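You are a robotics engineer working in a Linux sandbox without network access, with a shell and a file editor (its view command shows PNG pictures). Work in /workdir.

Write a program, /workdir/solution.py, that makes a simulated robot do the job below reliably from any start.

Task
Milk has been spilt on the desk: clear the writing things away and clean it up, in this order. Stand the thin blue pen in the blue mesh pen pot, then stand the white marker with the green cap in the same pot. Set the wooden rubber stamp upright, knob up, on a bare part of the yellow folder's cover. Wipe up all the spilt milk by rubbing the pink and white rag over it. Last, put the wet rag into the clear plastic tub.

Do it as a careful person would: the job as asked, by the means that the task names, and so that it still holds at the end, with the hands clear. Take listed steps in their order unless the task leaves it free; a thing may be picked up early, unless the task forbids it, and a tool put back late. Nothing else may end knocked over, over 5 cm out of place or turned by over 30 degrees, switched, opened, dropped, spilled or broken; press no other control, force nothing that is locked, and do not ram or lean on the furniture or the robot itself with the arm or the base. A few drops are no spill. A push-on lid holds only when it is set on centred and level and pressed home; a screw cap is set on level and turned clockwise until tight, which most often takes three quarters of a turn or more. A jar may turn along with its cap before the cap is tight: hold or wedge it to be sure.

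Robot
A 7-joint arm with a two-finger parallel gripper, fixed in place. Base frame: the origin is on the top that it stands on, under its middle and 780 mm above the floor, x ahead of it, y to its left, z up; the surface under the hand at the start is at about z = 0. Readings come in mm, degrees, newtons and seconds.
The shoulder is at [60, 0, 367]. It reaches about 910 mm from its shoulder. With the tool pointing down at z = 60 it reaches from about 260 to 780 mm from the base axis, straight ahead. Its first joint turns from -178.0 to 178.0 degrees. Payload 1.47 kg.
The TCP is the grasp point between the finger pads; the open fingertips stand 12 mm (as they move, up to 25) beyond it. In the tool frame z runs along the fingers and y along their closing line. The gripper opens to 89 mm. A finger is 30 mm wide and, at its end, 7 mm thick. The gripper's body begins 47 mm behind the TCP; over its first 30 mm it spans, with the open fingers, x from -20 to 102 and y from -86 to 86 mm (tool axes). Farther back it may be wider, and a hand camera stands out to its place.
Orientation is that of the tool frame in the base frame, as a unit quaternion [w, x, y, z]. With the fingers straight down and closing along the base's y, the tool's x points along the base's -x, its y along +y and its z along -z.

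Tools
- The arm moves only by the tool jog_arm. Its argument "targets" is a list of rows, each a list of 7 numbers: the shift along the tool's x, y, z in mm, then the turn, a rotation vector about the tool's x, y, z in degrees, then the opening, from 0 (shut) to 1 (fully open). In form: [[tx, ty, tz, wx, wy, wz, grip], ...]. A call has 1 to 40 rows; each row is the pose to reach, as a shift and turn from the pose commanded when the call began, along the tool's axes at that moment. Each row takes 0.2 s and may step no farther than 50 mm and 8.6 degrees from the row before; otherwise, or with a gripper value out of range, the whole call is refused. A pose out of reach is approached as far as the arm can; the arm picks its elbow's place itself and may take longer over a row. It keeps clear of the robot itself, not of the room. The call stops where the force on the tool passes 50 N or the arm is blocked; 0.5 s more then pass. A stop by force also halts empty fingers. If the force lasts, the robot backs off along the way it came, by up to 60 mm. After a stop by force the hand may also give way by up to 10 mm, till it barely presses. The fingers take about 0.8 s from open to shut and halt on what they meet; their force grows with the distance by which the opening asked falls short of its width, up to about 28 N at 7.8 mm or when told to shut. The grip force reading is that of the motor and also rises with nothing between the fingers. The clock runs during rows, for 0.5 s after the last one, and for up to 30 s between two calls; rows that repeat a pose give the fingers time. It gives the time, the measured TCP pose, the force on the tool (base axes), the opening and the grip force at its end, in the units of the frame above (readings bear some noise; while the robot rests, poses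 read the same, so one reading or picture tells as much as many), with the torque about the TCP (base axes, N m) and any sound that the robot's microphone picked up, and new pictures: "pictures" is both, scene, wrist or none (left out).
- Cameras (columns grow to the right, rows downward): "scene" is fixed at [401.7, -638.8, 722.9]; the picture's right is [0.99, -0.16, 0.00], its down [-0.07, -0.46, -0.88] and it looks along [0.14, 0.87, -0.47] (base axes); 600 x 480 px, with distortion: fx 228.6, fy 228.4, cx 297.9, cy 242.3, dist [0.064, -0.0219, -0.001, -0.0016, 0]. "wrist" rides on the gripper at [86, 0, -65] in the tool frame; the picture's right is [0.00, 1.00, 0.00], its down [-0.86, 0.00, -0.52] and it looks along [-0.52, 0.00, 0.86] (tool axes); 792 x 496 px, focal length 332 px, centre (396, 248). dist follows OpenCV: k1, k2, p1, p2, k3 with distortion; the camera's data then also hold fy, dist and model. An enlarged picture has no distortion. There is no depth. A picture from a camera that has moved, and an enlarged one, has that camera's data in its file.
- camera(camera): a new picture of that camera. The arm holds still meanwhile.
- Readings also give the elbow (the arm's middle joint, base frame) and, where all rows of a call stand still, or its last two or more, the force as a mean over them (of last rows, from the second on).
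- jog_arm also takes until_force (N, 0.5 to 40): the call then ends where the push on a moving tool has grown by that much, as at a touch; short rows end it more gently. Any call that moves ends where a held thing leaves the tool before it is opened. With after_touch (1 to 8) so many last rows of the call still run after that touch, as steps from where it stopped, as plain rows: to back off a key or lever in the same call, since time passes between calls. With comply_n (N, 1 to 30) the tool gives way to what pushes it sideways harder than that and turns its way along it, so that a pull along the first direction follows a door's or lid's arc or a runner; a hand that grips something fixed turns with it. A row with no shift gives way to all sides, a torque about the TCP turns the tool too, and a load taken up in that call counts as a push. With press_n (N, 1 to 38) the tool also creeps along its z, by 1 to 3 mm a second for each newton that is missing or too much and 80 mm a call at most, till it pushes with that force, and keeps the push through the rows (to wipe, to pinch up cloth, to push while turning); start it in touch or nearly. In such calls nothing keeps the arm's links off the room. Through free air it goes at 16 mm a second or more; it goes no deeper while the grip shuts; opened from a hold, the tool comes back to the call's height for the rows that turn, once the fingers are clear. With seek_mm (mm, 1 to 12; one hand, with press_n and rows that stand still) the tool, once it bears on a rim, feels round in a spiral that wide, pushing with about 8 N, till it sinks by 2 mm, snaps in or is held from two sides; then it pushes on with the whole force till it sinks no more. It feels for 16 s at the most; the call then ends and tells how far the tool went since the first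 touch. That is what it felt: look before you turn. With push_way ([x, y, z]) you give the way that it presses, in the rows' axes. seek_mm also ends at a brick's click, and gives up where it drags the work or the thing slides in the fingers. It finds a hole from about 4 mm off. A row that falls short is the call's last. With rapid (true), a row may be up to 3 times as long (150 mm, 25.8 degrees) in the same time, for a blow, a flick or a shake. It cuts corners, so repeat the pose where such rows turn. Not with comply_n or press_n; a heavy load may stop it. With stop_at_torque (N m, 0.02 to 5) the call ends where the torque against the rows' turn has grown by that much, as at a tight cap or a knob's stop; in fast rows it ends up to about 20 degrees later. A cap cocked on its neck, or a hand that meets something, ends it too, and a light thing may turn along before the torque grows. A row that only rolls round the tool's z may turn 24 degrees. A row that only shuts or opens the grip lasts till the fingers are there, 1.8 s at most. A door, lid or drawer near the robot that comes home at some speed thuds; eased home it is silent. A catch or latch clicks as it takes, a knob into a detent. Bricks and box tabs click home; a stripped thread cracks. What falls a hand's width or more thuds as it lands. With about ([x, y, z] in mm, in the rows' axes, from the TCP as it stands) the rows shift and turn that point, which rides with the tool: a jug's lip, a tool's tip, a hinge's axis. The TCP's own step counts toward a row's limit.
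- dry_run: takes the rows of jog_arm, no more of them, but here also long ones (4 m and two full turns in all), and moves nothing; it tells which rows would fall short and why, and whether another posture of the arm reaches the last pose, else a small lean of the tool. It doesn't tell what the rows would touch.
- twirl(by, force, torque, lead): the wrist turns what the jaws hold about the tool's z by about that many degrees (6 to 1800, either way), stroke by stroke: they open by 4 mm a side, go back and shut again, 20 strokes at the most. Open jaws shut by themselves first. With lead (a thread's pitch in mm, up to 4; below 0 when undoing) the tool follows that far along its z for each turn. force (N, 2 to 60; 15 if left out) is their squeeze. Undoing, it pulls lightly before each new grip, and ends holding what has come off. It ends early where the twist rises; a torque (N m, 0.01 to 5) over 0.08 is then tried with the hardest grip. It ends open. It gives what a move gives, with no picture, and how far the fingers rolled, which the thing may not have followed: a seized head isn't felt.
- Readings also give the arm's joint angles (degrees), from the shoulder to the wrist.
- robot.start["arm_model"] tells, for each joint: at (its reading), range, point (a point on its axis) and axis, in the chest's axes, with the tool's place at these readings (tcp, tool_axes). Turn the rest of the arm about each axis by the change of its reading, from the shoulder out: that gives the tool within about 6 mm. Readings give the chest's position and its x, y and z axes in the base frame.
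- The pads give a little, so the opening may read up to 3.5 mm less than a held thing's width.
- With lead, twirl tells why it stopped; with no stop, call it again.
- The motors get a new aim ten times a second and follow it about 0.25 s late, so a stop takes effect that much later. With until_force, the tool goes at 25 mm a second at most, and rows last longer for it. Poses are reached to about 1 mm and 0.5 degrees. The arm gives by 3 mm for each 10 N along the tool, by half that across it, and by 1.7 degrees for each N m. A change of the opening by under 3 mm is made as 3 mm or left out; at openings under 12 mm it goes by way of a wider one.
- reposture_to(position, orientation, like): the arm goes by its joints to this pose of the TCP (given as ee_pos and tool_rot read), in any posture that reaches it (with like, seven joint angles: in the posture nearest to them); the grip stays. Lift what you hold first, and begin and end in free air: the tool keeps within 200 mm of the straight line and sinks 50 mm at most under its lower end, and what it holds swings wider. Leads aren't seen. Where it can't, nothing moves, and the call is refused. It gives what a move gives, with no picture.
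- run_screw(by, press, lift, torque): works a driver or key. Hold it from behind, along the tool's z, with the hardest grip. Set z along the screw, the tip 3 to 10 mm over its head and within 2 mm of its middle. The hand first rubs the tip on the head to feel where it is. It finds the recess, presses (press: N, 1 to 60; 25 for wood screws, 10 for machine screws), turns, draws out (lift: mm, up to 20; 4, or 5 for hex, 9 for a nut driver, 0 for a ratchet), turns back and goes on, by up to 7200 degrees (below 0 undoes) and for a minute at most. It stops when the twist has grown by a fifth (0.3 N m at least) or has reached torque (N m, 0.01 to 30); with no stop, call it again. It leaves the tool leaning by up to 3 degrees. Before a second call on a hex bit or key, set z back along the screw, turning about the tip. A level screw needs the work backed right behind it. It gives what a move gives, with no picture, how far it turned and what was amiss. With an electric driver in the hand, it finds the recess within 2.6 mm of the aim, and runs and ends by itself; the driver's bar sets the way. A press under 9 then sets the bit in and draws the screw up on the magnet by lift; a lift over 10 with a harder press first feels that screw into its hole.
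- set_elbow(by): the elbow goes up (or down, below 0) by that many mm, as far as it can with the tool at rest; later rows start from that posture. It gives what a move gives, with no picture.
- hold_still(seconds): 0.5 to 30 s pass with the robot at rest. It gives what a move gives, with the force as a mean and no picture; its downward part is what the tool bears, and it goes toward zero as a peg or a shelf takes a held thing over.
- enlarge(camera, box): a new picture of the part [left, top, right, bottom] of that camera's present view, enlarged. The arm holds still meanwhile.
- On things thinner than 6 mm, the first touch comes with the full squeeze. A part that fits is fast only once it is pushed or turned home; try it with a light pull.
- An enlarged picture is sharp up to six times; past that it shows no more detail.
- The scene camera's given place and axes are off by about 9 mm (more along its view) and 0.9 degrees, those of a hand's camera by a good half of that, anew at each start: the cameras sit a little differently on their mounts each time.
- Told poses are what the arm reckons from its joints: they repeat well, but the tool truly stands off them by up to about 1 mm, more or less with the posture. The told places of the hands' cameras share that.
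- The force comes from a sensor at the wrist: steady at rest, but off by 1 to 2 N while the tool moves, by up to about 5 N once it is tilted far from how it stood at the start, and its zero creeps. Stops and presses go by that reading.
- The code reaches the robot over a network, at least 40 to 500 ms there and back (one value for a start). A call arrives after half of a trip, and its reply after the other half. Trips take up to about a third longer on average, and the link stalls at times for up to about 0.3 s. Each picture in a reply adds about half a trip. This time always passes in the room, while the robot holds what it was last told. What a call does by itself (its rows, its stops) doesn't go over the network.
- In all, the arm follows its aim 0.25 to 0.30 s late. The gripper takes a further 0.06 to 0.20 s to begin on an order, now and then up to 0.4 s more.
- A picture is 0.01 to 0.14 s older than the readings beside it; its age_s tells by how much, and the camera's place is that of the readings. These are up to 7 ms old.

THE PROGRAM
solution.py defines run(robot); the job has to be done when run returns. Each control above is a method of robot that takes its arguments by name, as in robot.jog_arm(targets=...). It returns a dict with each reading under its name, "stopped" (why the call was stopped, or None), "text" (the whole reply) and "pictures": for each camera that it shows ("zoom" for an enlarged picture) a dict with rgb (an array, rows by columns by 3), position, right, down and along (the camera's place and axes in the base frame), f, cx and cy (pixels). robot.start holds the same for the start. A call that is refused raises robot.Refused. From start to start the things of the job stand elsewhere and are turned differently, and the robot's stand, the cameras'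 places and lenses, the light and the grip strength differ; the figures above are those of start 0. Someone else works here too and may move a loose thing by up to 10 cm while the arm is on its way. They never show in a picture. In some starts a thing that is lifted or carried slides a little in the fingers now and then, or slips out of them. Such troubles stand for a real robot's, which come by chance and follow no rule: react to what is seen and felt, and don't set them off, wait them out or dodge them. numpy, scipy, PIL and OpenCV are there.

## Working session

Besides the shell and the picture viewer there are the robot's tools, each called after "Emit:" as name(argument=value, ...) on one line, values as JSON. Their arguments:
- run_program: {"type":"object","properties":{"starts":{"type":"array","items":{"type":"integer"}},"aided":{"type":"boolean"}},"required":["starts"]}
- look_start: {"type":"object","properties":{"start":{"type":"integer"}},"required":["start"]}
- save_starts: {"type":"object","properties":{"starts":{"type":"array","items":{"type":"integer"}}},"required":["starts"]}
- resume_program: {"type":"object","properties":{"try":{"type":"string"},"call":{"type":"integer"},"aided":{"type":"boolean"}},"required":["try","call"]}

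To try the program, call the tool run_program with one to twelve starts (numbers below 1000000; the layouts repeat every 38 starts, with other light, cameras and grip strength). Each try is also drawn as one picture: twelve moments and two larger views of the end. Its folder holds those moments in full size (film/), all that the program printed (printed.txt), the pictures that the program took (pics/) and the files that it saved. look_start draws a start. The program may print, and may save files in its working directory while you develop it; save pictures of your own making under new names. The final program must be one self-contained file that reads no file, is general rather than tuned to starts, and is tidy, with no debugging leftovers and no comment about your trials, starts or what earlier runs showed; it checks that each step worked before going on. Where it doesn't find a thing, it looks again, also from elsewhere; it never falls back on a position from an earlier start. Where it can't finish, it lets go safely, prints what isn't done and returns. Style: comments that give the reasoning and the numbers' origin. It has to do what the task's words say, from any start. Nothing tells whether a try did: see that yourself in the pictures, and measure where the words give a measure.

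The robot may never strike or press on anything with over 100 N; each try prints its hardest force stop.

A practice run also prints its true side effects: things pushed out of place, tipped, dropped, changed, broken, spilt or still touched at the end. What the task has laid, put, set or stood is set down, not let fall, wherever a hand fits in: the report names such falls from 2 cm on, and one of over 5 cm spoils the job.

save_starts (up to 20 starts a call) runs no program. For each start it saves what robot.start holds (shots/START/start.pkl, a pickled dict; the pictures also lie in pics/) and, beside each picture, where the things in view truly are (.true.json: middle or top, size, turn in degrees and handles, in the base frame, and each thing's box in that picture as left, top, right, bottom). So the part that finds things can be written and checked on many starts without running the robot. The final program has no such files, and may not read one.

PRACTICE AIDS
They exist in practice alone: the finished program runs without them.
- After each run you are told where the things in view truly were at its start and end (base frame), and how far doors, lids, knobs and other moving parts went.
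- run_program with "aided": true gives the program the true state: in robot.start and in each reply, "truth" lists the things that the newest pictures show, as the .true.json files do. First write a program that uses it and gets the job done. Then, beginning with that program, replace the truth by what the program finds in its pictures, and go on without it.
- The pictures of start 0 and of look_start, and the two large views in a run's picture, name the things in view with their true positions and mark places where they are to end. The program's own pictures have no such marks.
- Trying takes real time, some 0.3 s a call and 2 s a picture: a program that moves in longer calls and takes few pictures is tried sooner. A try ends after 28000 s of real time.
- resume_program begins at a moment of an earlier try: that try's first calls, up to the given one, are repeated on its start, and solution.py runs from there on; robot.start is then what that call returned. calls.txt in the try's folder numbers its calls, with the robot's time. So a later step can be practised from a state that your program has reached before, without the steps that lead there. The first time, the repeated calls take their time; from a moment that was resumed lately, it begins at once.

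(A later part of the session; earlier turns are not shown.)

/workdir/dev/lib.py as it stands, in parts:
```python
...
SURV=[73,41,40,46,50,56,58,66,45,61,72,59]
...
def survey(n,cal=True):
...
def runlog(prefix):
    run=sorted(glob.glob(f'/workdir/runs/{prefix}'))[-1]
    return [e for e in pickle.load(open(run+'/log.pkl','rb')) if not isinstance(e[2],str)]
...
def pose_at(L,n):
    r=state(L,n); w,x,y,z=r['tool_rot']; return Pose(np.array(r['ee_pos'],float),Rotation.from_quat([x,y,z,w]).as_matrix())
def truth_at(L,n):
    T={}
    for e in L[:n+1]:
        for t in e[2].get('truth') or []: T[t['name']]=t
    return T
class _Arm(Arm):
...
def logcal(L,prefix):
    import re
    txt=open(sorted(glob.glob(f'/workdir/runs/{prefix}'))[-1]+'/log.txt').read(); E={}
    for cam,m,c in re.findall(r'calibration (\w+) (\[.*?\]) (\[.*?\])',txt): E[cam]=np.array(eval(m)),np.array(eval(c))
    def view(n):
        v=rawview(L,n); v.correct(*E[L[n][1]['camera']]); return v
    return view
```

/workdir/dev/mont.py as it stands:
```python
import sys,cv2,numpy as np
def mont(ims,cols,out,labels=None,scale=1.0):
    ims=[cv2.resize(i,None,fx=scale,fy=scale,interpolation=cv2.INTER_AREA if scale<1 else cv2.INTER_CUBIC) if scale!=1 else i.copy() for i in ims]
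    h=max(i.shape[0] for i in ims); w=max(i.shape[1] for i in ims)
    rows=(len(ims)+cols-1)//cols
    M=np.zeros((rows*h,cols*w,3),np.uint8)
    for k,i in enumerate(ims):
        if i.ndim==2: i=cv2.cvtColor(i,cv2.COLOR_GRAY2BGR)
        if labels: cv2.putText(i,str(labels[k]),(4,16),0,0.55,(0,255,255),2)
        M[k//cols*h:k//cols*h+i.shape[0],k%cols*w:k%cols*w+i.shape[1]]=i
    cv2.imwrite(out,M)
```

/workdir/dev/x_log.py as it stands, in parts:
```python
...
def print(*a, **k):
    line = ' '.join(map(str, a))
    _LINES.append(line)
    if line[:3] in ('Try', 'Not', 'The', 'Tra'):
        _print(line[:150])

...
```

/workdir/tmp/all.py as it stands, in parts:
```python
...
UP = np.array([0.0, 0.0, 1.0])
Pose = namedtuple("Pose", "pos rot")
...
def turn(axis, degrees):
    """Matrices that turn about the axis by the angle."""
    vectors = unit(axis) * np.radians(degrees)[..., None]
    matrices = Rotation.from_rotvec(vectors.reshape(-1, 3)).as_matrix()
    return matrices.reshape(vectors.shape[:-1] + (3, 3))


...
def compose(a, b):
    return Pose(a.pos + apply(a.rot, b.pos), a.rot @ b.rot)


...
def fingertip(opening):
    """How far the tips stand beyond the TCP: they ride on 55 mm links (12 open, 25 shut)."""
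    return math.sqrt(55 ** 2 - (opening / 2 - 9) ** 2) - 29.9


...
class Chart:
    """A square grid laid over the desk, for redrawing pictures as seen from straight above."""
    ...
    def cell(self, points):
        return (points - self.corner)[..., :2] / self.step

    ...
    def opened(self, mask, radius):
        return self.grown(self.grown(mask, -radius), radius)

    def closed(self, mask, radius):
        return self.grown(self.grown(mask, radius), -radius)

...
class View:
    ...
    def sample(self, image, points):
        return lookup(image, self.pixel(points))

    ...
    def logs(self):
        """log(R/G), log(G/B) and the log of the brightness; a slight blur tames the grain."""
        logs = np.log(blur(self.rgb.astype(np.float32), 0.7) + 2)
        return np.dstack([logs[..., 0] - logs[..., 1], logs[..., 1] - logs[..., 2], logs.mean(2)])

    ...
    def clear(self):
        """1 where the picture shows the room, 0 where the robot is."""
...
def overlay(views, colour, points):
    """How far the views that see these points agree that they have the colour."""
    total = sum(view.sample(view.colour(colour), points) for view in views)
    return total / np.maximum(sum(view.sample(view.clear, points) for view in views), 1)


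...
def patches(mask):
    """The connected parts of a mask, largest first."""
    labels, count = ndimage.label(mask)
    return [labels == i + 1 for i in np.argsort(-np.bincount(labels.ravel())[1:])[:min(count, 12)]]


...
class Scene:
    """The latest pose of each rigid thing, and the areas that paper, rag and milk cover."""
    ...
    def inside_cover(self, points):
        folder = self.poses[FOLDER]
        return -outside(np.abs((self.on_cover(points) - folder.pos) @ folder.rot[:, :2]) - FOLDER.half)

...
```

```bash
cd /workdir; cp -r src bak/src02; cat tmp/t9.py; cat dev/t_plan.py; cat dev/lv.py; ls runs/014_start47; sed -n '/== pinch_rag/,$p' runs/014_start47/log.txt | grep -v review | cut -c1-170 | head -90
```

```text
import sys; sys.path.insert(0,'dev')
from lib import *
def jac(q):
    P,_=forward(q+np.vstack([np.zeros(7),0.01*np.eye(7)]))
    return pick(P,0),np.hstack([P.pos[1:]-P.pos[0],Rotation.from_matrix(P.rot[1:]@P.rot[0].T).as_rotvec(degrees=True)]).T/0.01
def track(q,poses,W=np.ones(7),pull=None,sub=3):
    q=q.copy()
    for pos,rot in zip(*poses):
        for k in range(sub):
            p,J=jac(q); e=np.r_[pos-p.pos,Rotation.from_matrix(rot@p.rot.T).as_rotvec(degrees=True)]
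            S=np.r_[1,1,1,5,5,5.]; J=J*S[:,None]; e=e*S
            Ji=W[:,None]*J.T@np.linalg.inv(J*W@J.T+0.05*np.eye(6))
            q+=Ji@e/(sub-k if k<sub-1 else 1)
            if pull is not None: q+=(np.eye(7)-Ji@J)@pull(q)/sub
    return q
data=[]
for run in ('014_start0','014_start47','014_start41','013_start0','013_start47','012_start43','012_start39'):
    L=runlog(run)
    for n,(name,kw,r) in enumerate(L):
        if name=='jog_arm' and not r['stopped'] and len(kw['targets'])>3:
            rows=np.array(kw['targets']); o=pose_at(L,n-1)
            P=compose(o,Pose(rows[:,:3],Rotation.from_rotvec(rows[:,3:6],degrees=True).as_matrix()))
            q0=np.array(state(L,n-1)['joint angles']); q1=np.array(r['joint angles'])
            if np.abs(q1-q0).max()>8: data.append((run,n,q0,q1,P,'press_n' in kw))
pickle.dump([(a,b,c,d,tuple(e),f) for a,b,c,d,e,f in data],open('tmp/jogs.pkl','wb'))
for run,n,q0,q1,P,pr in data[::2]:
    q=track(q0,P); l=forward([q,q1])[1]
    print(run[-8:],n,len(P.pos),int(pr),np.round(q0),np.round(q1-q0),'err',np.round(q-q1),'wrist %.0f elbow %.0f'%(length(l[0,:2]-l[1,:2]).max(),length(l[0,-1]-l[1,-1])))
# plan grips and put-downs on all 38 layouts from the truth
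import sys; sys.path.insert(0,'dev')
from lib import *
import json
def layout(i):
    T={}
    for f in glob.glob(f'shots/{i}/**/*.true.json',recursive=True):
        d=json.load(open(f))
        for t in (d if isinstance(d,list) else d.get('things',d)): T[t['name']]=t
    return T
def scene_of(T):
    f=T['yellow folder']; F=Pose(np.array(f['centre'])+[1,3,2.],turn(UP,f['yaw'])@turn([1,0,0],6.)); S=Scene(F)
    lie=lambda t,o:Pose(np.array(t['centre'],float),turn(UP,t['yaw']+o)@turn([0,1,0],90.))
    up=lambda t,o:Pose(level(t['centre']),turn(UP,t['yaw']+o))
    S.poses.update({PEN:lie(T['pen'],0),MARKER:lie(T['marker pen'],180),POT:up(T['pen pot'],0),TUB:up(T['clear tub'],90),STAMP:up(T['rubber stamp'],0)})
    loc=(S.chart.points-S.room.pos)@S.room.rot
    S.bare=S.chart.depth((np.abs(loc[...,:2]-[103,0])<[72,122]).all(-1)).astype(np.float32)
    D=turn(UP,f['yaw']-6); S.milk=length(S.chart.points-level(f['centre'])-D@[217,-325,0])<62
    S.rag=(np.abs((S.chart.points-level(f['centre'])-D@[264,-151,0])@D)[...,:2]<72).all(-1)
    S.top=S.in_range&(((S.chart.points-level(f['centre']))@D)[...,1]>-483)&(((S.chart.points-level(f['centre']))@D)[...,0]<345)
    return S
class FakeRobot:
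    camera=lambda camera:{'pictures':{'scene':None}}
    start={'joint angles':[0,-10,0,90,0,60,0],'gripper_width':88.8}
if __name__=='__main__':
  for i in map(int,sys.argv[1:]) if len(sys.argv)>1 else range(38):
    T=layout(i)
    try: S=scene_of(T)
    except KeyError as e: print(i,'missing',e); continue
    J=Job(FakeRobot); J.eyes.scene=S; J.eyes.fixed=pickle.load(open(f'shots/{i}/start.pkl','rb'))['pictures']['scene']; line=f'{i:2d} '; t0=time.time()
    for th,dest in ((PEN,into_pot),(MARKER,into_pot),(STAMP,onto_cover)):
        try: p,o=J.choose_grip(th,dest)
        except Trouble as e: line+=f'{th.name} FAIL | '; continue
        grip=compose(invert(p.pose),S.poses.pop(th)); O=plans(dest(S,th,grip,2*th.radius+20),th.rise,S.solids(),p.joints,90); e=J.eyes.in_plain_view(O,th.rise); blk=f'b{J.eyes.blocking(O[0],th.rise):.1f}>{J.eyes.blocking(e,th.rise):.1f}'
        S.poses[th]=compose(e.pose,grip); R=p.pose.rot
        line+=f"{th.name[:3]} c{p.cost:.1f}+{e.cost:.1f}{'U' if R[2,0]>0 else 'D'} dq{np.abs(e.joints-p.joints).max():.0f} {blk}| "
    if os.environ.get('SHORT'): print(line,flush=True); pickle.dump({t.name:p for t,p in S.poses.items()},open(f'tmp/poses{i}.pkl','wb')); continue
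    r=plans(pinches(S,70),HOVER,S.solids(),J.arm.joints); t=plans(into_tub(S,40),190,S.solids(),J.arm.joints)
    line+=f"rag c{r[0].cost:.1f} t{angle_between(r[0].pose.rot[:,2],-UP):.0f} " if r else 'rag FAIL '
    line+=f"tub c{t[0].cost:.1f} " if t else 'tub FAIL '
    try:
        area=S.chart.grown(S.milk,20); rot,land,q=wiping_hand(S,area,J.arm.joints); pts=S.chart.points[area]; z=zigzag(pts,0.); d=drawn_in(z,pts.mean(0),rot,S.solids())
        line+=f"wipe t{angle_between(rot[:,2],-UP):.0f} az{bearing(rot[:,2])-bearing(pts.mean(0)):.0f} {'U' if rot[2,0]>0 else 'D'} in{length(z-d).max():.0f} land{(land-pts.mean(0))[:2]}"
    except Trouble as e: line+='wipe FAIL'
    print(line,f'{time.time()-t0:.0f}s',flush=True)
import sys,glob,pickle,cv2; sys.path.insert(0,'/workdir/dev')
from mont import mont
cols,sc=int(sys.argv[1]),float(sys.argv[2]); ims=[];names=[]
for a in sys.argv[3:]:
    if 'start' in a:
        L=[e for e in pickle.load(open(sorted(glob.glob(f'/workdir/runs/{a}'))[-1]+'/log.pkl','rb')) if not isinstance(e[2],str)]; run=a; continue
    p=next(iter(L[int(a)][2]['pictures'].values()))
    ims.append(cv2.resize(cv2.imdecode(p['rgb'],1)[...,::-1],None,fx=sc,fy=sc,interpolation=cv2.INTER_AREA)); names.append(f'{run} {a}')
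mont(ims,cols,'/workdir/tmp/a.png',names)
calls.txt
film
film.png
log.pkl
log.txt
pics
printed.txt
solution.py
== pinch_rag 
  126 t197 jog_arm 1  [702.6 328.  262.6] F[-0.1  0.4  0.3] w69.6  
  127 t198 repostu   [848.6 210.2  85.6] F[ 0.   0.1 -0.2] w69.6  
  128 t199 jog_arm 1 {'until_force': 12} [846.8 209.7  84.7] F[-0.2  0.6 -0.7] w69.6  
  129 camera 
  130 enlarge 
      fit pot 2v 0.48 at [639.2 -21.5  49. ] z[0.0, 0.0, 1.0] err [-1.8 -1.5 -0. ] 0.0s
      fit tub 2v 0.10 at [544.1 131.2  30. ] z[0.0, 0.0, 1.0] err [44.1 61.2  0. ] 0.1s
      fit stamp 2v 0.61 at [848.2 287.1  39. ] z[0.0, 0.0, 1.0] err [136.2 -52.9 -25. ] 0.3s
  131 t204 jog_arm 2 {'until_force': 12} [849.4 209.2  31.2] F[ 0.1  0.5 -0.6] w69.6  
  132 camera 
  133 enlarge 
      fit pot 2v 0.48 at [639.3 -21.3  49. ] z[0.0, 0.0, 1.0] err [-1.7 -1.3 -0. ] 0.0s
      fit tub 2v 0.12 at [543.  126.7  30. ] z[0.0, 0.0, 1.0] err [43.  56.7 -0. ] 0.1s
      fit stamp 2v 0.43 at [851.3 281.7  39. ] z[0.0, 0.0, 1.0] err [139.3 -58.3 -25. ] 0.3s
  134 t212 jog_arm 1  [849.1 209.7  30.8] F[ 0.   0.5 -0.6] w2.9  
  135 t214 jog_arm 11  [849.4 209.7 216.2] F[ 0.4  0.3 -0.5] w2.9  
== rub  
  136 dry_run 
  137 t218 jog_arm 10  [827.6 163.4 212.9] F[-0.3  0.1 -0.2] w2.9  
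  138 t221 jog_arm 13  [827.5 163.3  68.6] F[-0.4 -0.1  0.3] w2.9  
  139 t222 hold_st  {'seconds': 0.5} [827.1 163.5  68.1] F[-0.5 -0.1 -0.1] w2.9  
  140 t224 jog_arm 7 {'until_force': 5} [828.4 162.9  36.3] F[-0.5 -0.2  0.7] w2.9  
  141 t227 jog_arm 8 {'until_force': 3.5} [827.3 163.1  31.6] F[-1.  -0.3  3.1] w2.9  
  142 t228 hold_st  {'seconds': 0.5} [827.3 163.1  31.6] F[-1.2 -0.4  3.2] w2.9  
  143 t229 jog_arm 1  [827.3 163.1  31.6] F[-1.  -0.5  2.9] w2.9  
  144 camera 
  145 enlarge 
      fit tub 2v 0.16 at [554.9  46.6  30. ] z[0.0, 0.0, 1.0] err [ 54.9 -23.4   0. ] 0.1s
      fit stamp 2v 0.57 at [835.9 227.6  39. ] z[0.0, 0.0, 1.0] err [ 123.9 -112.4  -25. ] 0.4s
  146 t238 jog_arm 34 {'press_n': 6.0, 'push_way': [-0.6448500889061692, 0.0011594284017979184, 0.7643081960593429]} [855.4  38.3  29.8] F[ 2.1 -0.5  4.3] w2.9  
  147 t244 jog_arm 26 {'press_n': 6.0, 'push_way': [-0.6455543362240496, -0.00042015251536306475, 0.7637142282648602]} [764.7  60.8  29.6] F[-4.4  1.7  9.5] w2.9  
  148 t250 jog_arm 26 {'press_n': 6.0, 'push_way': [-0.6368293610293969, 0.002937703868243574, 0.770999179524124]} [821.2 125.5  29.7] F[-3.  -0.3  4.5] w2.9  
  149 camera 
  150 enlarge 
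      fit tub 2v 0.17 at [519.4  75.6  30. ] z[0.0, 0.0, 1.0] err [19.4  5.6  0. ] 0.1s
      fit stamp 2v 0.53 at [817.8 209.9  15.5] z[0.25, 0.97, 0.0] err [ 105.8 -130.1  -48.5] 0.2s
  151 t257 jog_arm 29 {'press_n': 6.0, 'push_way': [-0.6388879448050843, -0.0023790911871665182, 0.7692961288787682]} [817.7  26.9  29.8] F[-0.2  2.6  5.7] w2.9  
  152 t264 jog_arm 27 {'press_n': 6.0, 'push_way': [-0.6479218532849415, 0.004329264025115728, 0.7616945119329712]} [757.4  74.5  29.9] F[ 0.8 -3.8  7.3] w2.9  
  153 t270 jog_arm 28 {'press_n': 6.0, 'push_way': [-0.6463053044707426, -0.007169662689963052, 0.7630452472493968]} [776.6  55.9  29.6] F[-2.8  0.8  5.7] w2.9  
  154 t273 jog_arm 11  [775.8  55.4 211.1] F[-0.2 -0.4 -0.3] w2.9  
== leftover_milk 
  155 t274 repostu   [788.4  65.9 295.5] F[ 0.  -0.4 -0.9] w2.9  
  156 t278 repostu   [649.3 220.9 308.8] F[-0.8 -0.4  0.4] w2.9  
  157 t279 repostu   [637.5 211.9 224.1] F[-1.2 -0.6  0.2] w2.9  
  158 camera 
  159 enlarge 
== stow_rag 
  160 dry_run 
  161 t283 jog_arm 13  [499.4  76.6 243.4] F[ 0.  -0.5  0.6] w2.9  
  162 camera 
  163 enlarge 
  164 t285 jog_arm 1  [498.6  76.8 241.7] F[0.  0.  0.2] w2.9  
  165 t288 jog_arm 13  [499.1  76.7 116.1] F[ 0.2 -0.1  0.9] w2.9  
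  166 t291 jog_arm 2 {'until_force': 6} [498.6  76.5  57.4] F[ 0.1 -0.3  0.9] w2.9  
  167 camera 
  168 enlarge 
      fit tub 2v 0.49 at [498.4  69.9  30. ] z[0.0, 0.0, 1.0] err [-1.6 -0.1  0. ] 0.1s
      fit stamp 2v 0.55 at [826.9 217.6  15.5] z[-0.96, 0.29, 0.0] err [ 114.9 -122.4  -48.5] 0.3s
  169 t294 jog_arm 1  [498.4  76.5  57.6] F[-0.4  0.   0.9] w40.1  
  170 t297 jog_arm 10  [498.9  77.  167.4] F[-0.1 -0.2  0.7] w40.1  
  171 t298 jog_arm 1  [499.   77.  167.1] F[-0.1 -0.2  0.6] w88.8  
  172 t300 repostu   [486.4  51.  232.2] F[0.  0.2 0.5] w88.8  
  173 camera 
  174 t301 repostu   [535.8 155.  212.3] F[-0.6 -0.3  1.2] w88.8  
  175 camera 
  176 t304 repostu   [437.3 178.2 192.2] F[-0.5 -0.4  0.7] w88.8  
  177 camera 
The job is done.
cpu 37.33038362
```

```bash
cd /workdir; python3 dev/lv.py 3 0.75 014_start47 144 145 149 150 158 159 173 175 177
```

```text
(no output)
```

View /workdir/tmp/a.png

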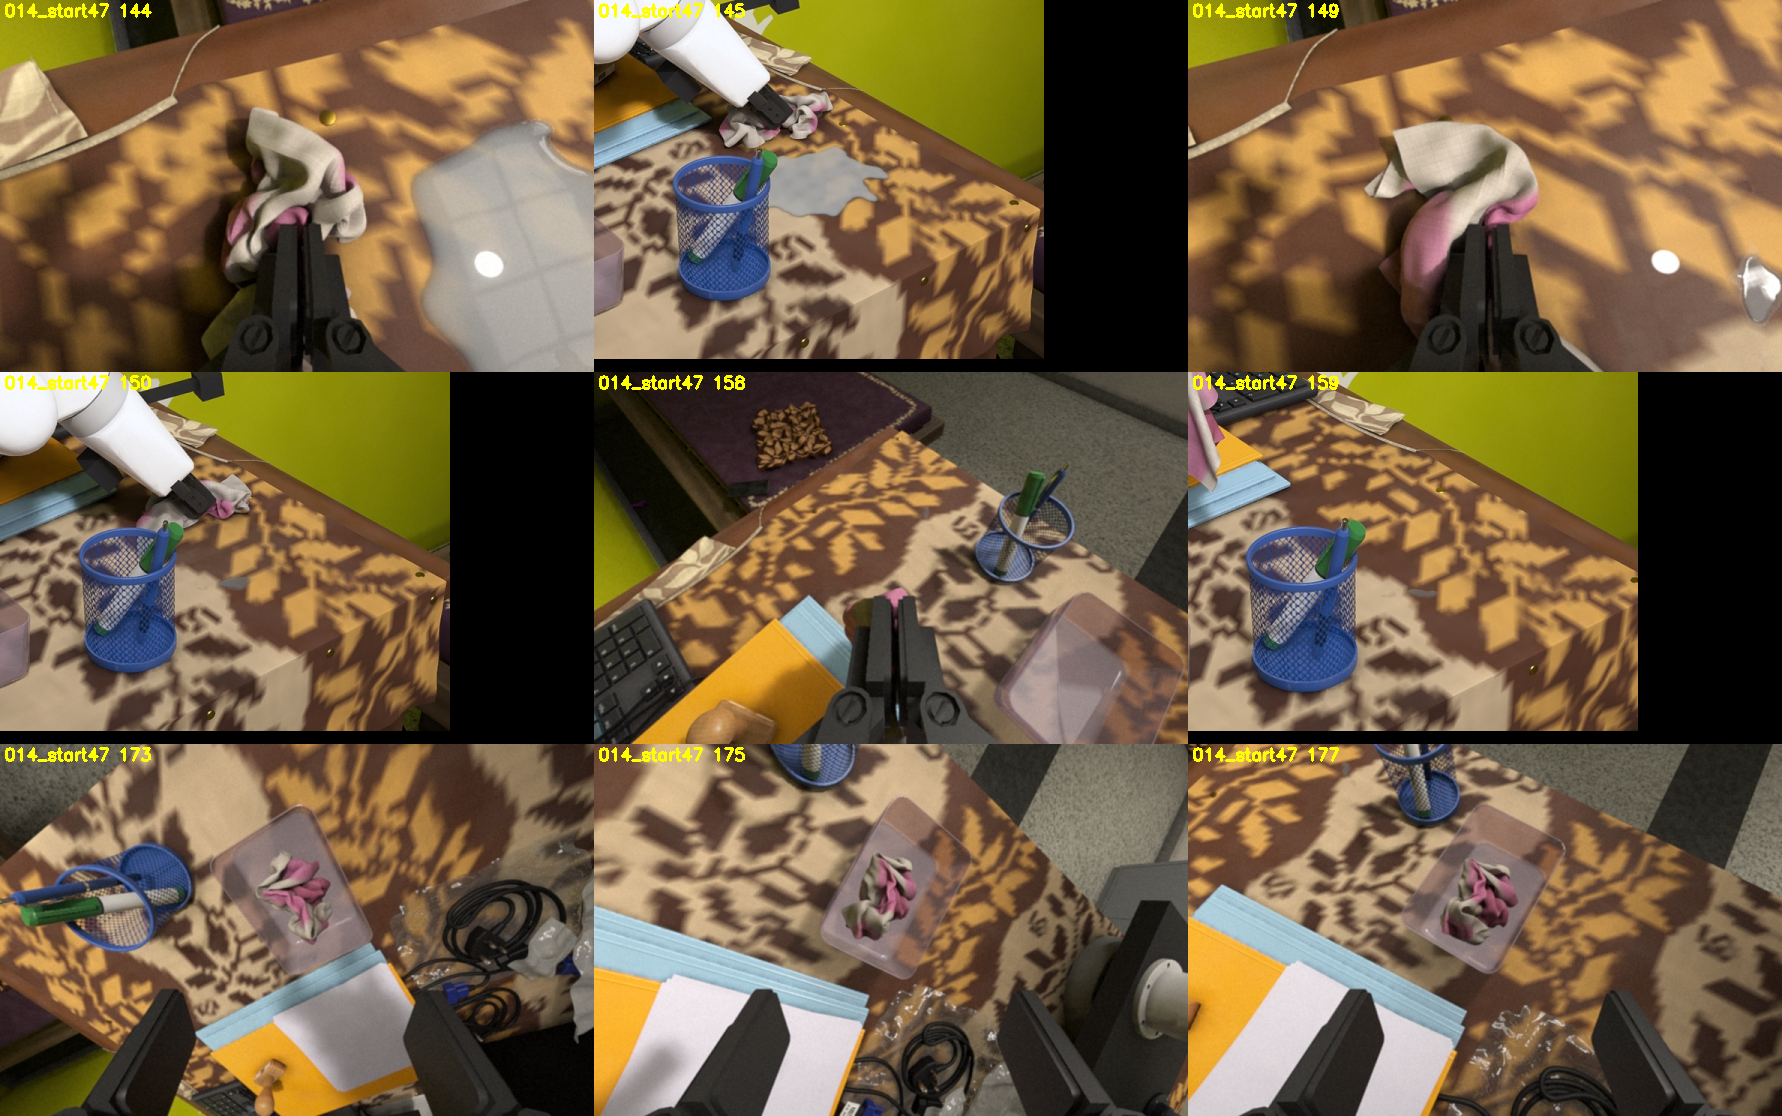

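```bash
cd /workdir; cat > tmp/t10.py <<'E'
import sys; sys.path.insert(0,'dev')
from lib import *
L=runlog('014_start47'); view=logcal(L,'014_start47')
print([ (t['name']) for t in truth_at(L,177).values()])
print({k:v for k,v in L[150][2].items() if k not in('pictures','truth')})
C=Chart(np.array([790.,50,0]),170,0.6)
path=[]
for n in (146,147,148,151,152,153):
    rows=np.array(L[n][1]['targets']); o=pose_at(L,n-1)
    P=compose(o,Pose(rows[:,:3],Rotation.from_rotvec(rows[:,3:6],degrees=True).as_matrix()))
    path.append(P.pos+fingertip(0)*P.rot[:,:,2])
cams=[n for n,e in enumerate(L) if e[0]=='camera' and e[1]['camera']=='wrist']
ims=[]
for n in (cams[2],cams[3],145,150,158,159):
    v=view(n); im=np.ascontiguousarray(v.sample(v.rgb,C.points))
    if n in(150,158):
        p=np.vstack(path[:3] if n==150 else path[3:]); cv2.polylines(im,[np.round(C.cell(p)).astype(np.int32)],False,(0,255,0),1)
    ims.append(im)
mont(ims,3,'tmp/a.png',list('abcdef'))
E
python3 tmp/t10.py; grep milk runs/014_start47/log.txt
```

```text
['pen', 'pen pot', 'marker pen', 'rubber stamp', 'yellow folder', 'pink rag', 'clear tub', 'computer power button', 'lower blue folder cover', 'lower blue folder', 'upper blue folder cover', 'upper blue folder', 'bottom paper sheet', 'top paper sheet', 'middle paper sheet', 'yellow folder cover', 'video lead', 'near lead plug', 'crumpled plastic bag', 'near power lead', 'near video lead plug', 'near lead connector', 'small bubble wrap scrap', 'far lead connector', 'large bubble wrap', 'far video lead plug', 'usb stick', 'keyboard cord', 'keyboard', 'left key', 'down key', 'right monitor screen', 'monitor power connector', 'right ctrl key', 'right shift key', 'right key', 'number pad zero key', 'number pad dot key', 'number pad one key', 'number pad two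 key', 'number pad enter key', 'up key', 'number pad three key']
{'stopped': None, 'text': '4.70 times; it has an f, cx and cy of its own', '4.70 times; it has an f, cx and cy of its own': ''}
      milk [800.1  49.6   0. ] 11806 rag [861.  218.6   0. ] 18588
== leftover_milk 
```

View /workdir/tmp/a.png

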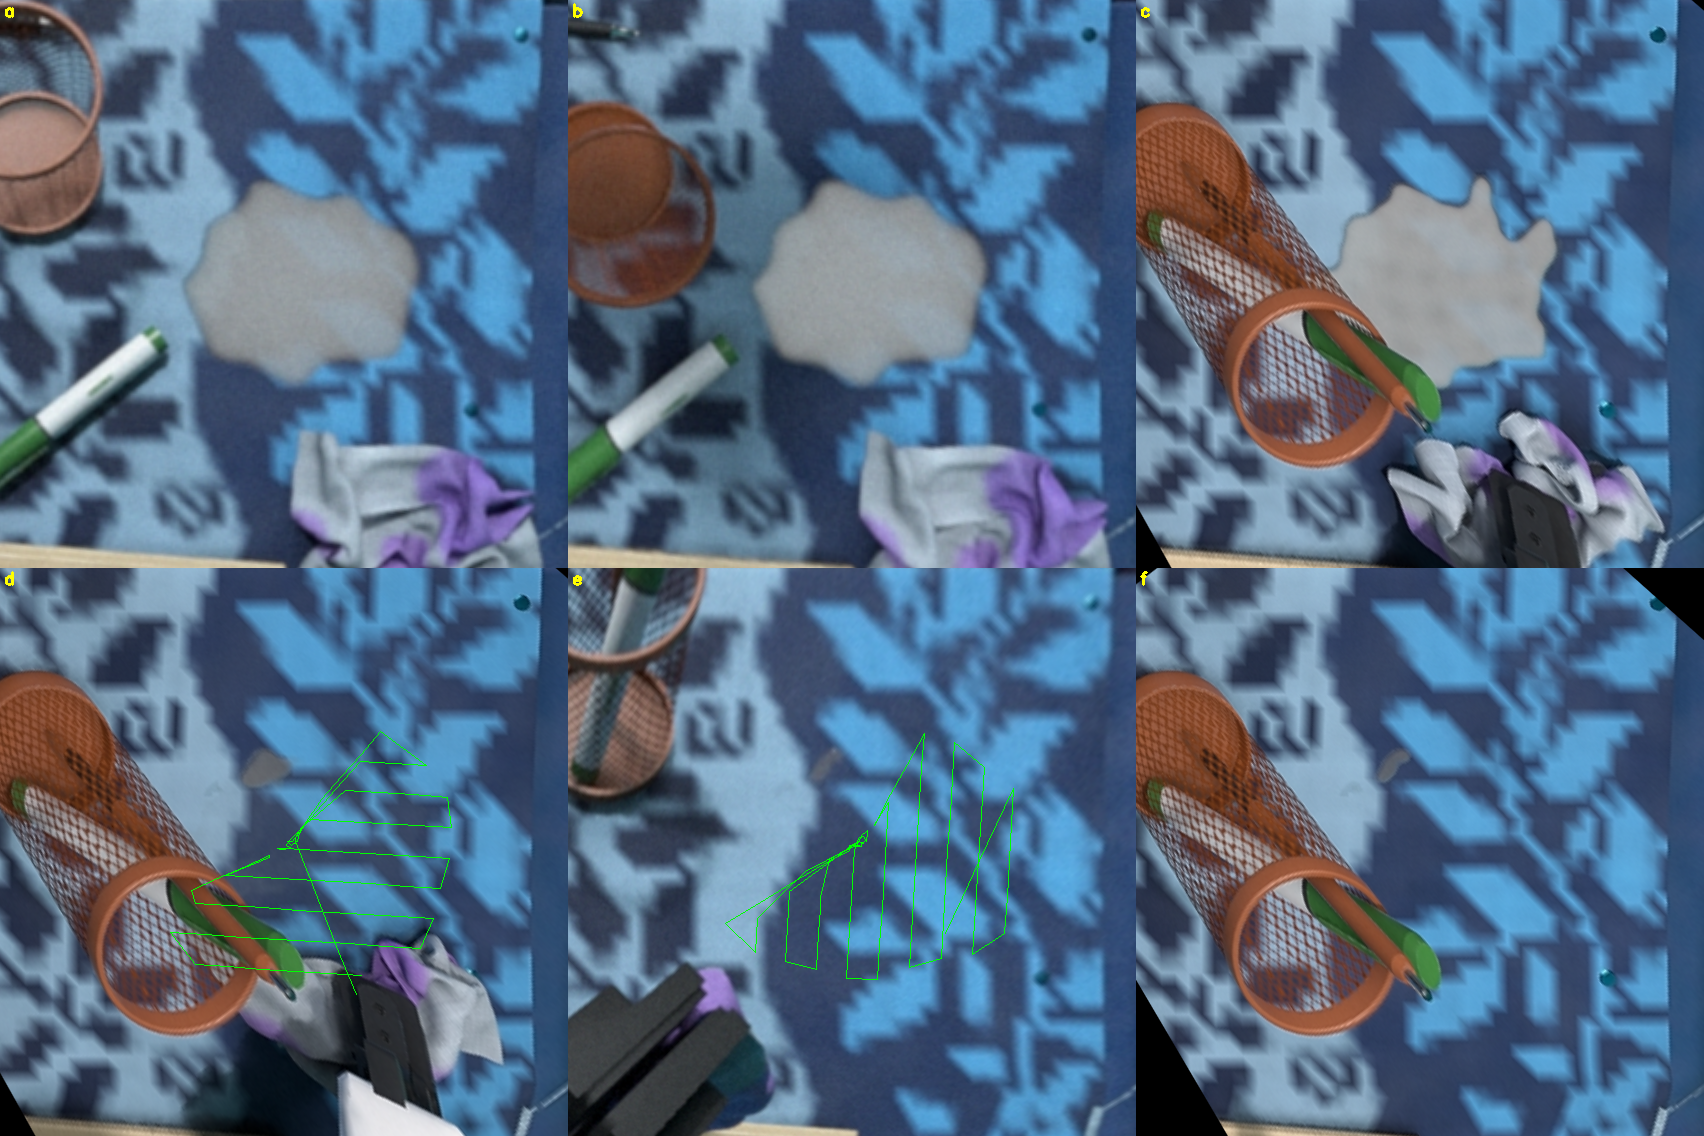

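```bash
cd /workdir; for r in runs/014_start{0,41,47}; do echo $r $(grep -c "review " $r/log.txt); grep -n "MISSING\|CHANGED" $r/log.txt | cut -c1-130; done; grep "fit stamp" runs/014_start*/log.txt | awk '{print $4,$5}' | sort | uniq -c | sort -k2,2 -k3,3 | awk '{printf "%s:%s ", $2,$3}'; echo; grep "review stamp" runs/014_start47/log.txt | awk '{printf "%s/%s ", $4,$6}'
```

```text
runs/014_start0 113
55:      review pen old 0.42 sight 1.35 [(0.31, 1.0), (0.5, 0.35)]  CHANGED 7
259:      review stamp old 0.56 sight 1.14 []  CHANGED 138
273:      review stamp old 0.46 sight 1.57 []  CHANGED 141
350:      review stamp old 0.33 sight 0.28 []  CHANGED 149
361:      review stamp old 0.26 sight 0.78 []  CHANGED 20
runs/014_start41 98
118:      review tub old 0.22 sight 0.73 [(0.24, 0.73), (0.0, 0.0)] MISSING 
122:      review stamp old 0.29 sight 1.00 [] MISSING 
208:      review stamp old 0.25 sight 1.08 []  CHANGED 145
287:      review stamp old 0.29 sight 1.20 []  CHANGED 145
366:      review stamp old 0.32 sight 1.21 []  CHANGED 145
runs/014_start47 86
132:      review marker old 0.43 sight 1.79 [(0.26, 1.0), (0.55, 0.79)] MISSING 
18v:0.72 2v:0.00 2v:0.01 2v:0.12 2v:0.14 2v:0.16 2v:0.25 2v:0.32 2v:0.33 2v:0.34 2v:0.35 2v:0.38 2v:0.40 2v:0.41 2v:0.42 2v:0.43 2v:0.44 2v:0.50 2v:0.51 2v:0.53 2v:0.55 2v:0.56 2v:0.57 2v:0.59 2v:0.60 2v:0.61 2v:0.64 2v:0.71 2v:0.72 2v:0.73 2v:0.74 2v:0.78 3v:0.80 6v:0.70 6v:0.71 6v:0.72 
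0.00/0.00 0.00/0.00 0.00/0.00 0.00/0.00 0.00/0.00 0.00/0.00 0.00/0.00 0.00/0.00 0.82/1.99 0.66/1.36 0.40/0.41 0.00/0.00 0.02/0.03 0.00/0.00 0.80/1.73 0.45/0.48 
```

```bash
cd /workdir; sed -n 1,30p dev/t_find.py; cat dev/mont.py; cat > tmp/t11.py <<'E'
import sys; sys.path.insert(0,'dev')
from lib import *
ims=[]
for n in SURV:
    T,V=survey(n)
    V=V[1:]
    f=T['yellow folder']; S=Scene(Pose(np.array(f['centre'])+[1,3,2.],turn(UP,f['yaw'])@turn([1,0,0],6.))); C=S.chart
    ov=overlay(V,'cloth',C.points)
    seen=sum(v.sample(v.clear,C.points) for v in V)
    core=C.opened((ov>0.85)&(seen>1.5)&S.in_range,12)
    big=patches(C.closed(core,20))[0]
    hull=cv2.convexHull(np.argwhere(big|(S.inside_cover(C.points)>0))[:,::-1].astype(np.int32))
    im=sum(v.sample(v.rgb.astype(np.float32)*v.clear[...,None],C.points) for v in V)/np.maximum(seen,1)[...,None]
    im=np.ascontiguousarray(im.astype(np.uint8)); im[core]=im[core]//2+np.array([0,0,100],np.uint8)
    cv2.polylines(im,[hull],True,(0,255,0),1); ims.append(im[...,::-1])
mont(ims,4,'tmp/a.png',list(map(str,SURV)))
E
python3 tmp/t11.py
```

```text
import sys; sys.path.insert(0,'dev')
from lib import *
NAMES={PEN:('pen',2,0,360),MARKER:('marker pen',2,180,360),POT:('pen pot',0,0,1),TUB:('clear tub',0,90,180),STAMP:('rubber stamp',0,0,180)}
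for n in SURV:
    T,V=survey(n); t0=time.time(); c0=V[0].cast; V=V[-6:]
    o=View(dict(rgb=V[0].rgb,f=V[0].focal,cx=V[0].middle[0],cy=V[0].middle[1],position=V[0].told_place,right=V[0].told_axes[:,0],down=V[0].told_axes[:,1],along=V[0].told_axes[:,2]),88.8)
    r=folder_outline([o]); f=T['yellow folder']
    print(n,end=' ')
    r=r or folder_outline(V); print('cast',colour_cast(V,r)-c0,end=' ')
    S=Scene(r); S.survey=V; S.map_cover(V); p=S.poses[FOLDER]
    print('folder',p.pos-f['centre'],'%.2f/%.2f'%tuple(score(FOLDER,Pose(np.array([p.pos,np.array(f['centre'])+[1,3,2]]),np.array([p.rot,turn(UP,f['yaw'])@turn([1,0,0],6.)])),V)),'tilt %.1f'%angle_between(p.rot[:,2],UP),'bare %.0f'%S.bare.max(),'%.1fs'%(time.time()-t0))
    for th in (POT,TUB,PEN,MARKER,STAMP):
        t0=time.time(); F=S.fits(th,V); b=max(F,key=lambda f:f.score); S.poses[th]=b.pose; nm,ax,off,mod=NAMES[th]
        print('   ',th.name,[round(float(f.score),2) for f in F],'e%.1f'%length(level(b.pose.pos-T[nm]['centre'])),'a%.0f'%((bearing(b.pose.rot[:,ax])-T[nm]['yaw']-off+mod/2)%mod-mod/2),'%.1fs'%(time.time()-t0),end='')
    print()
import sys,cv2,numpy as np
def mont(ims,cols,out,labels=None,scale=1.0):
    ims=[cv2.resize(i,None,fx=scale,fy=scale,interpolation=cv2.INTER_AREA if scale<1 else cv2.INTER_CUBIC) if scale!=1 else i.copy() for i in ims]
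    h=max(i.shape[0] for i in ims); w=max(i.shape[1] for i in ims)
    rows=(len(ims)+cols-1)//cols
    M=np.zeros((rows*h,cols*w,3),np.uint8)
    for k,i in enumerate(ims):
        if i.ndim==2: i=cv2.cvtColor(i,cv2.COLOR_GRAY2BGR)
        if labels: cv2.putText(i,str(labels[k]),(4,16),0,0.55,(0,255,255),2)
        M[k//cols*h:k//cols*h+i.shape[0],k%cols*w:k%cols*w+i.shape[1]]=i
    cv2.imwrite(out,M)
```

View /workdir/tmp/a.png

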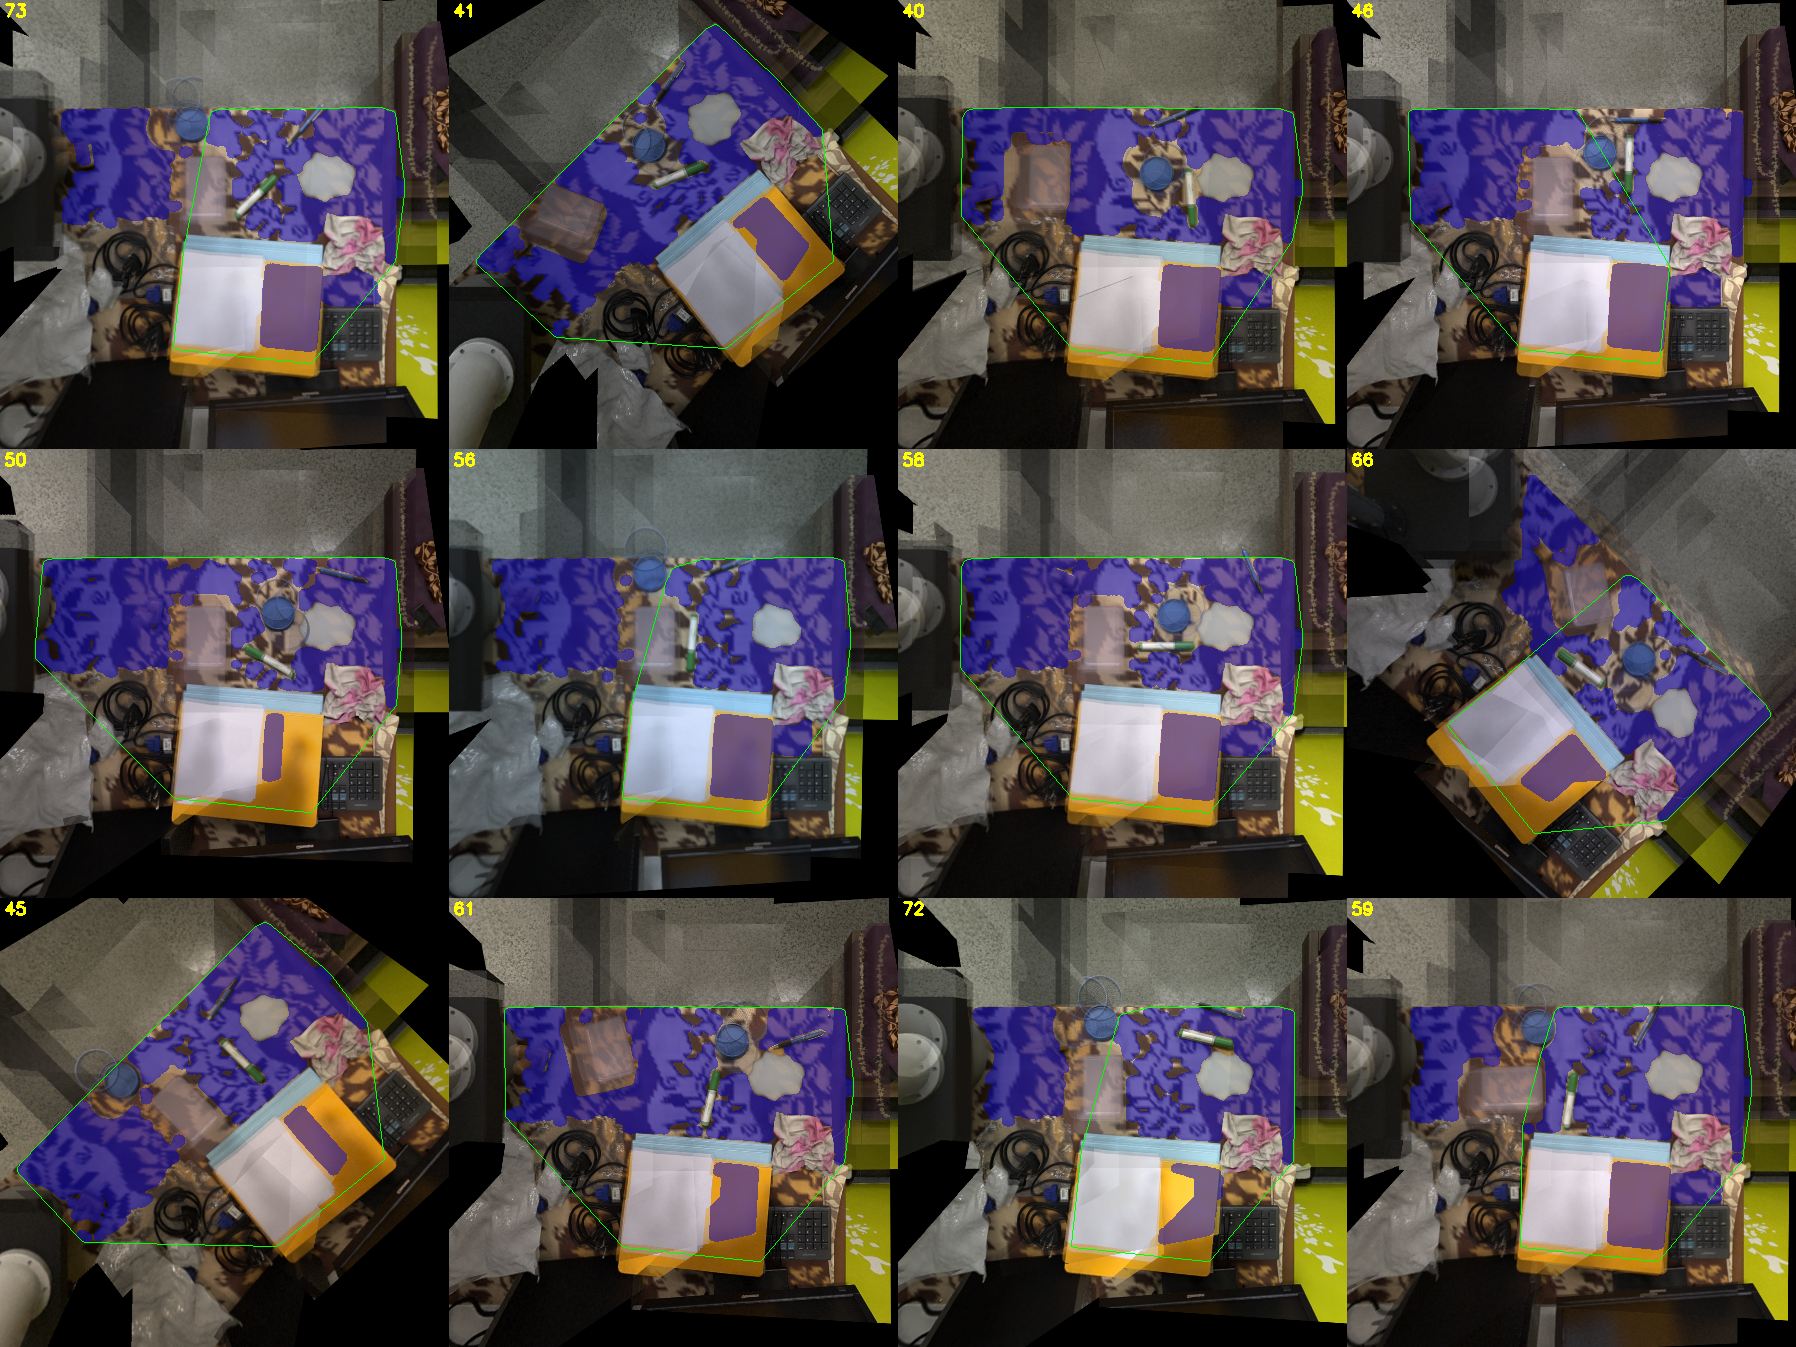

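```bash
cd /workdir; cat > tmp/t10.py <<'E'
import sys; sys.path.insert(0,'dev')
from lib import *
L=runlog('014_start47'); view=logcal(L,'014_start47')
C=Chart(np.array([790.,50,0]),140,1.0)
ims=[]
for n in (145,150,158,159,149,177):
    v=view(n); lg=v.sample(v.logs,C.points)
    ims.append([v.sample(v.rgb,C.points)[...,::-1].copy()]+[cv2.applyColorMap(np.clip((lg[...,k]-v.cast[k]+0.05)/0.4*255,0,255).astype(np.uint8),cv2.COLORMAP_JET) for k in (0,1)])
    print(n,v.cast,np.percentile(v.logs[::4,::4,2],90), v.sample(v.logs,np.array([[772.,0,0],[740,12,0],[800,50,0]]))-[*v.cast,0])
mont([r[k] for k in range(3) for r in ims],6,'tmp/a.png')
E
python3 tmp/t10.py
```

```text
145 [ 0.02 -0.05] 5.146985 [[ 0.02  0.06  4.86]
 [ 0.11  0.25  5.16]
 [-0.02  0.06  5.07]]
150 [ 0.02 -0.05] 5.1086693 [[0.05 0.09 4.63]
 [0.11 0.24 5.11]
 [0.29 0.26 4.31]]
158 [ 0.04 -0.02] 4.974491 [[0.08 0.1  4.64]
 [0.11 0.25 5.17]
 [0.34 0.28 4.29]]
159 [ 0.02 -0.05] 5.086276 [[0.08 0.11 4.61]
 [0.11 0.26 5.16]
 [0.38 0.3  4.22]]
149 [ 0.04 -0.02] 5.0905876 [[ 0.02  0.06  4.93]
 [-0.04  0.02  0.  ]
 [ 0.2   0.17  4.63]]
177 [ 0.04 -0.02] 5.2514205 [[0.09 0.08 4.61]
 [0.09 0.27 5.17]
 [0.38 0.26 4.28]]
```

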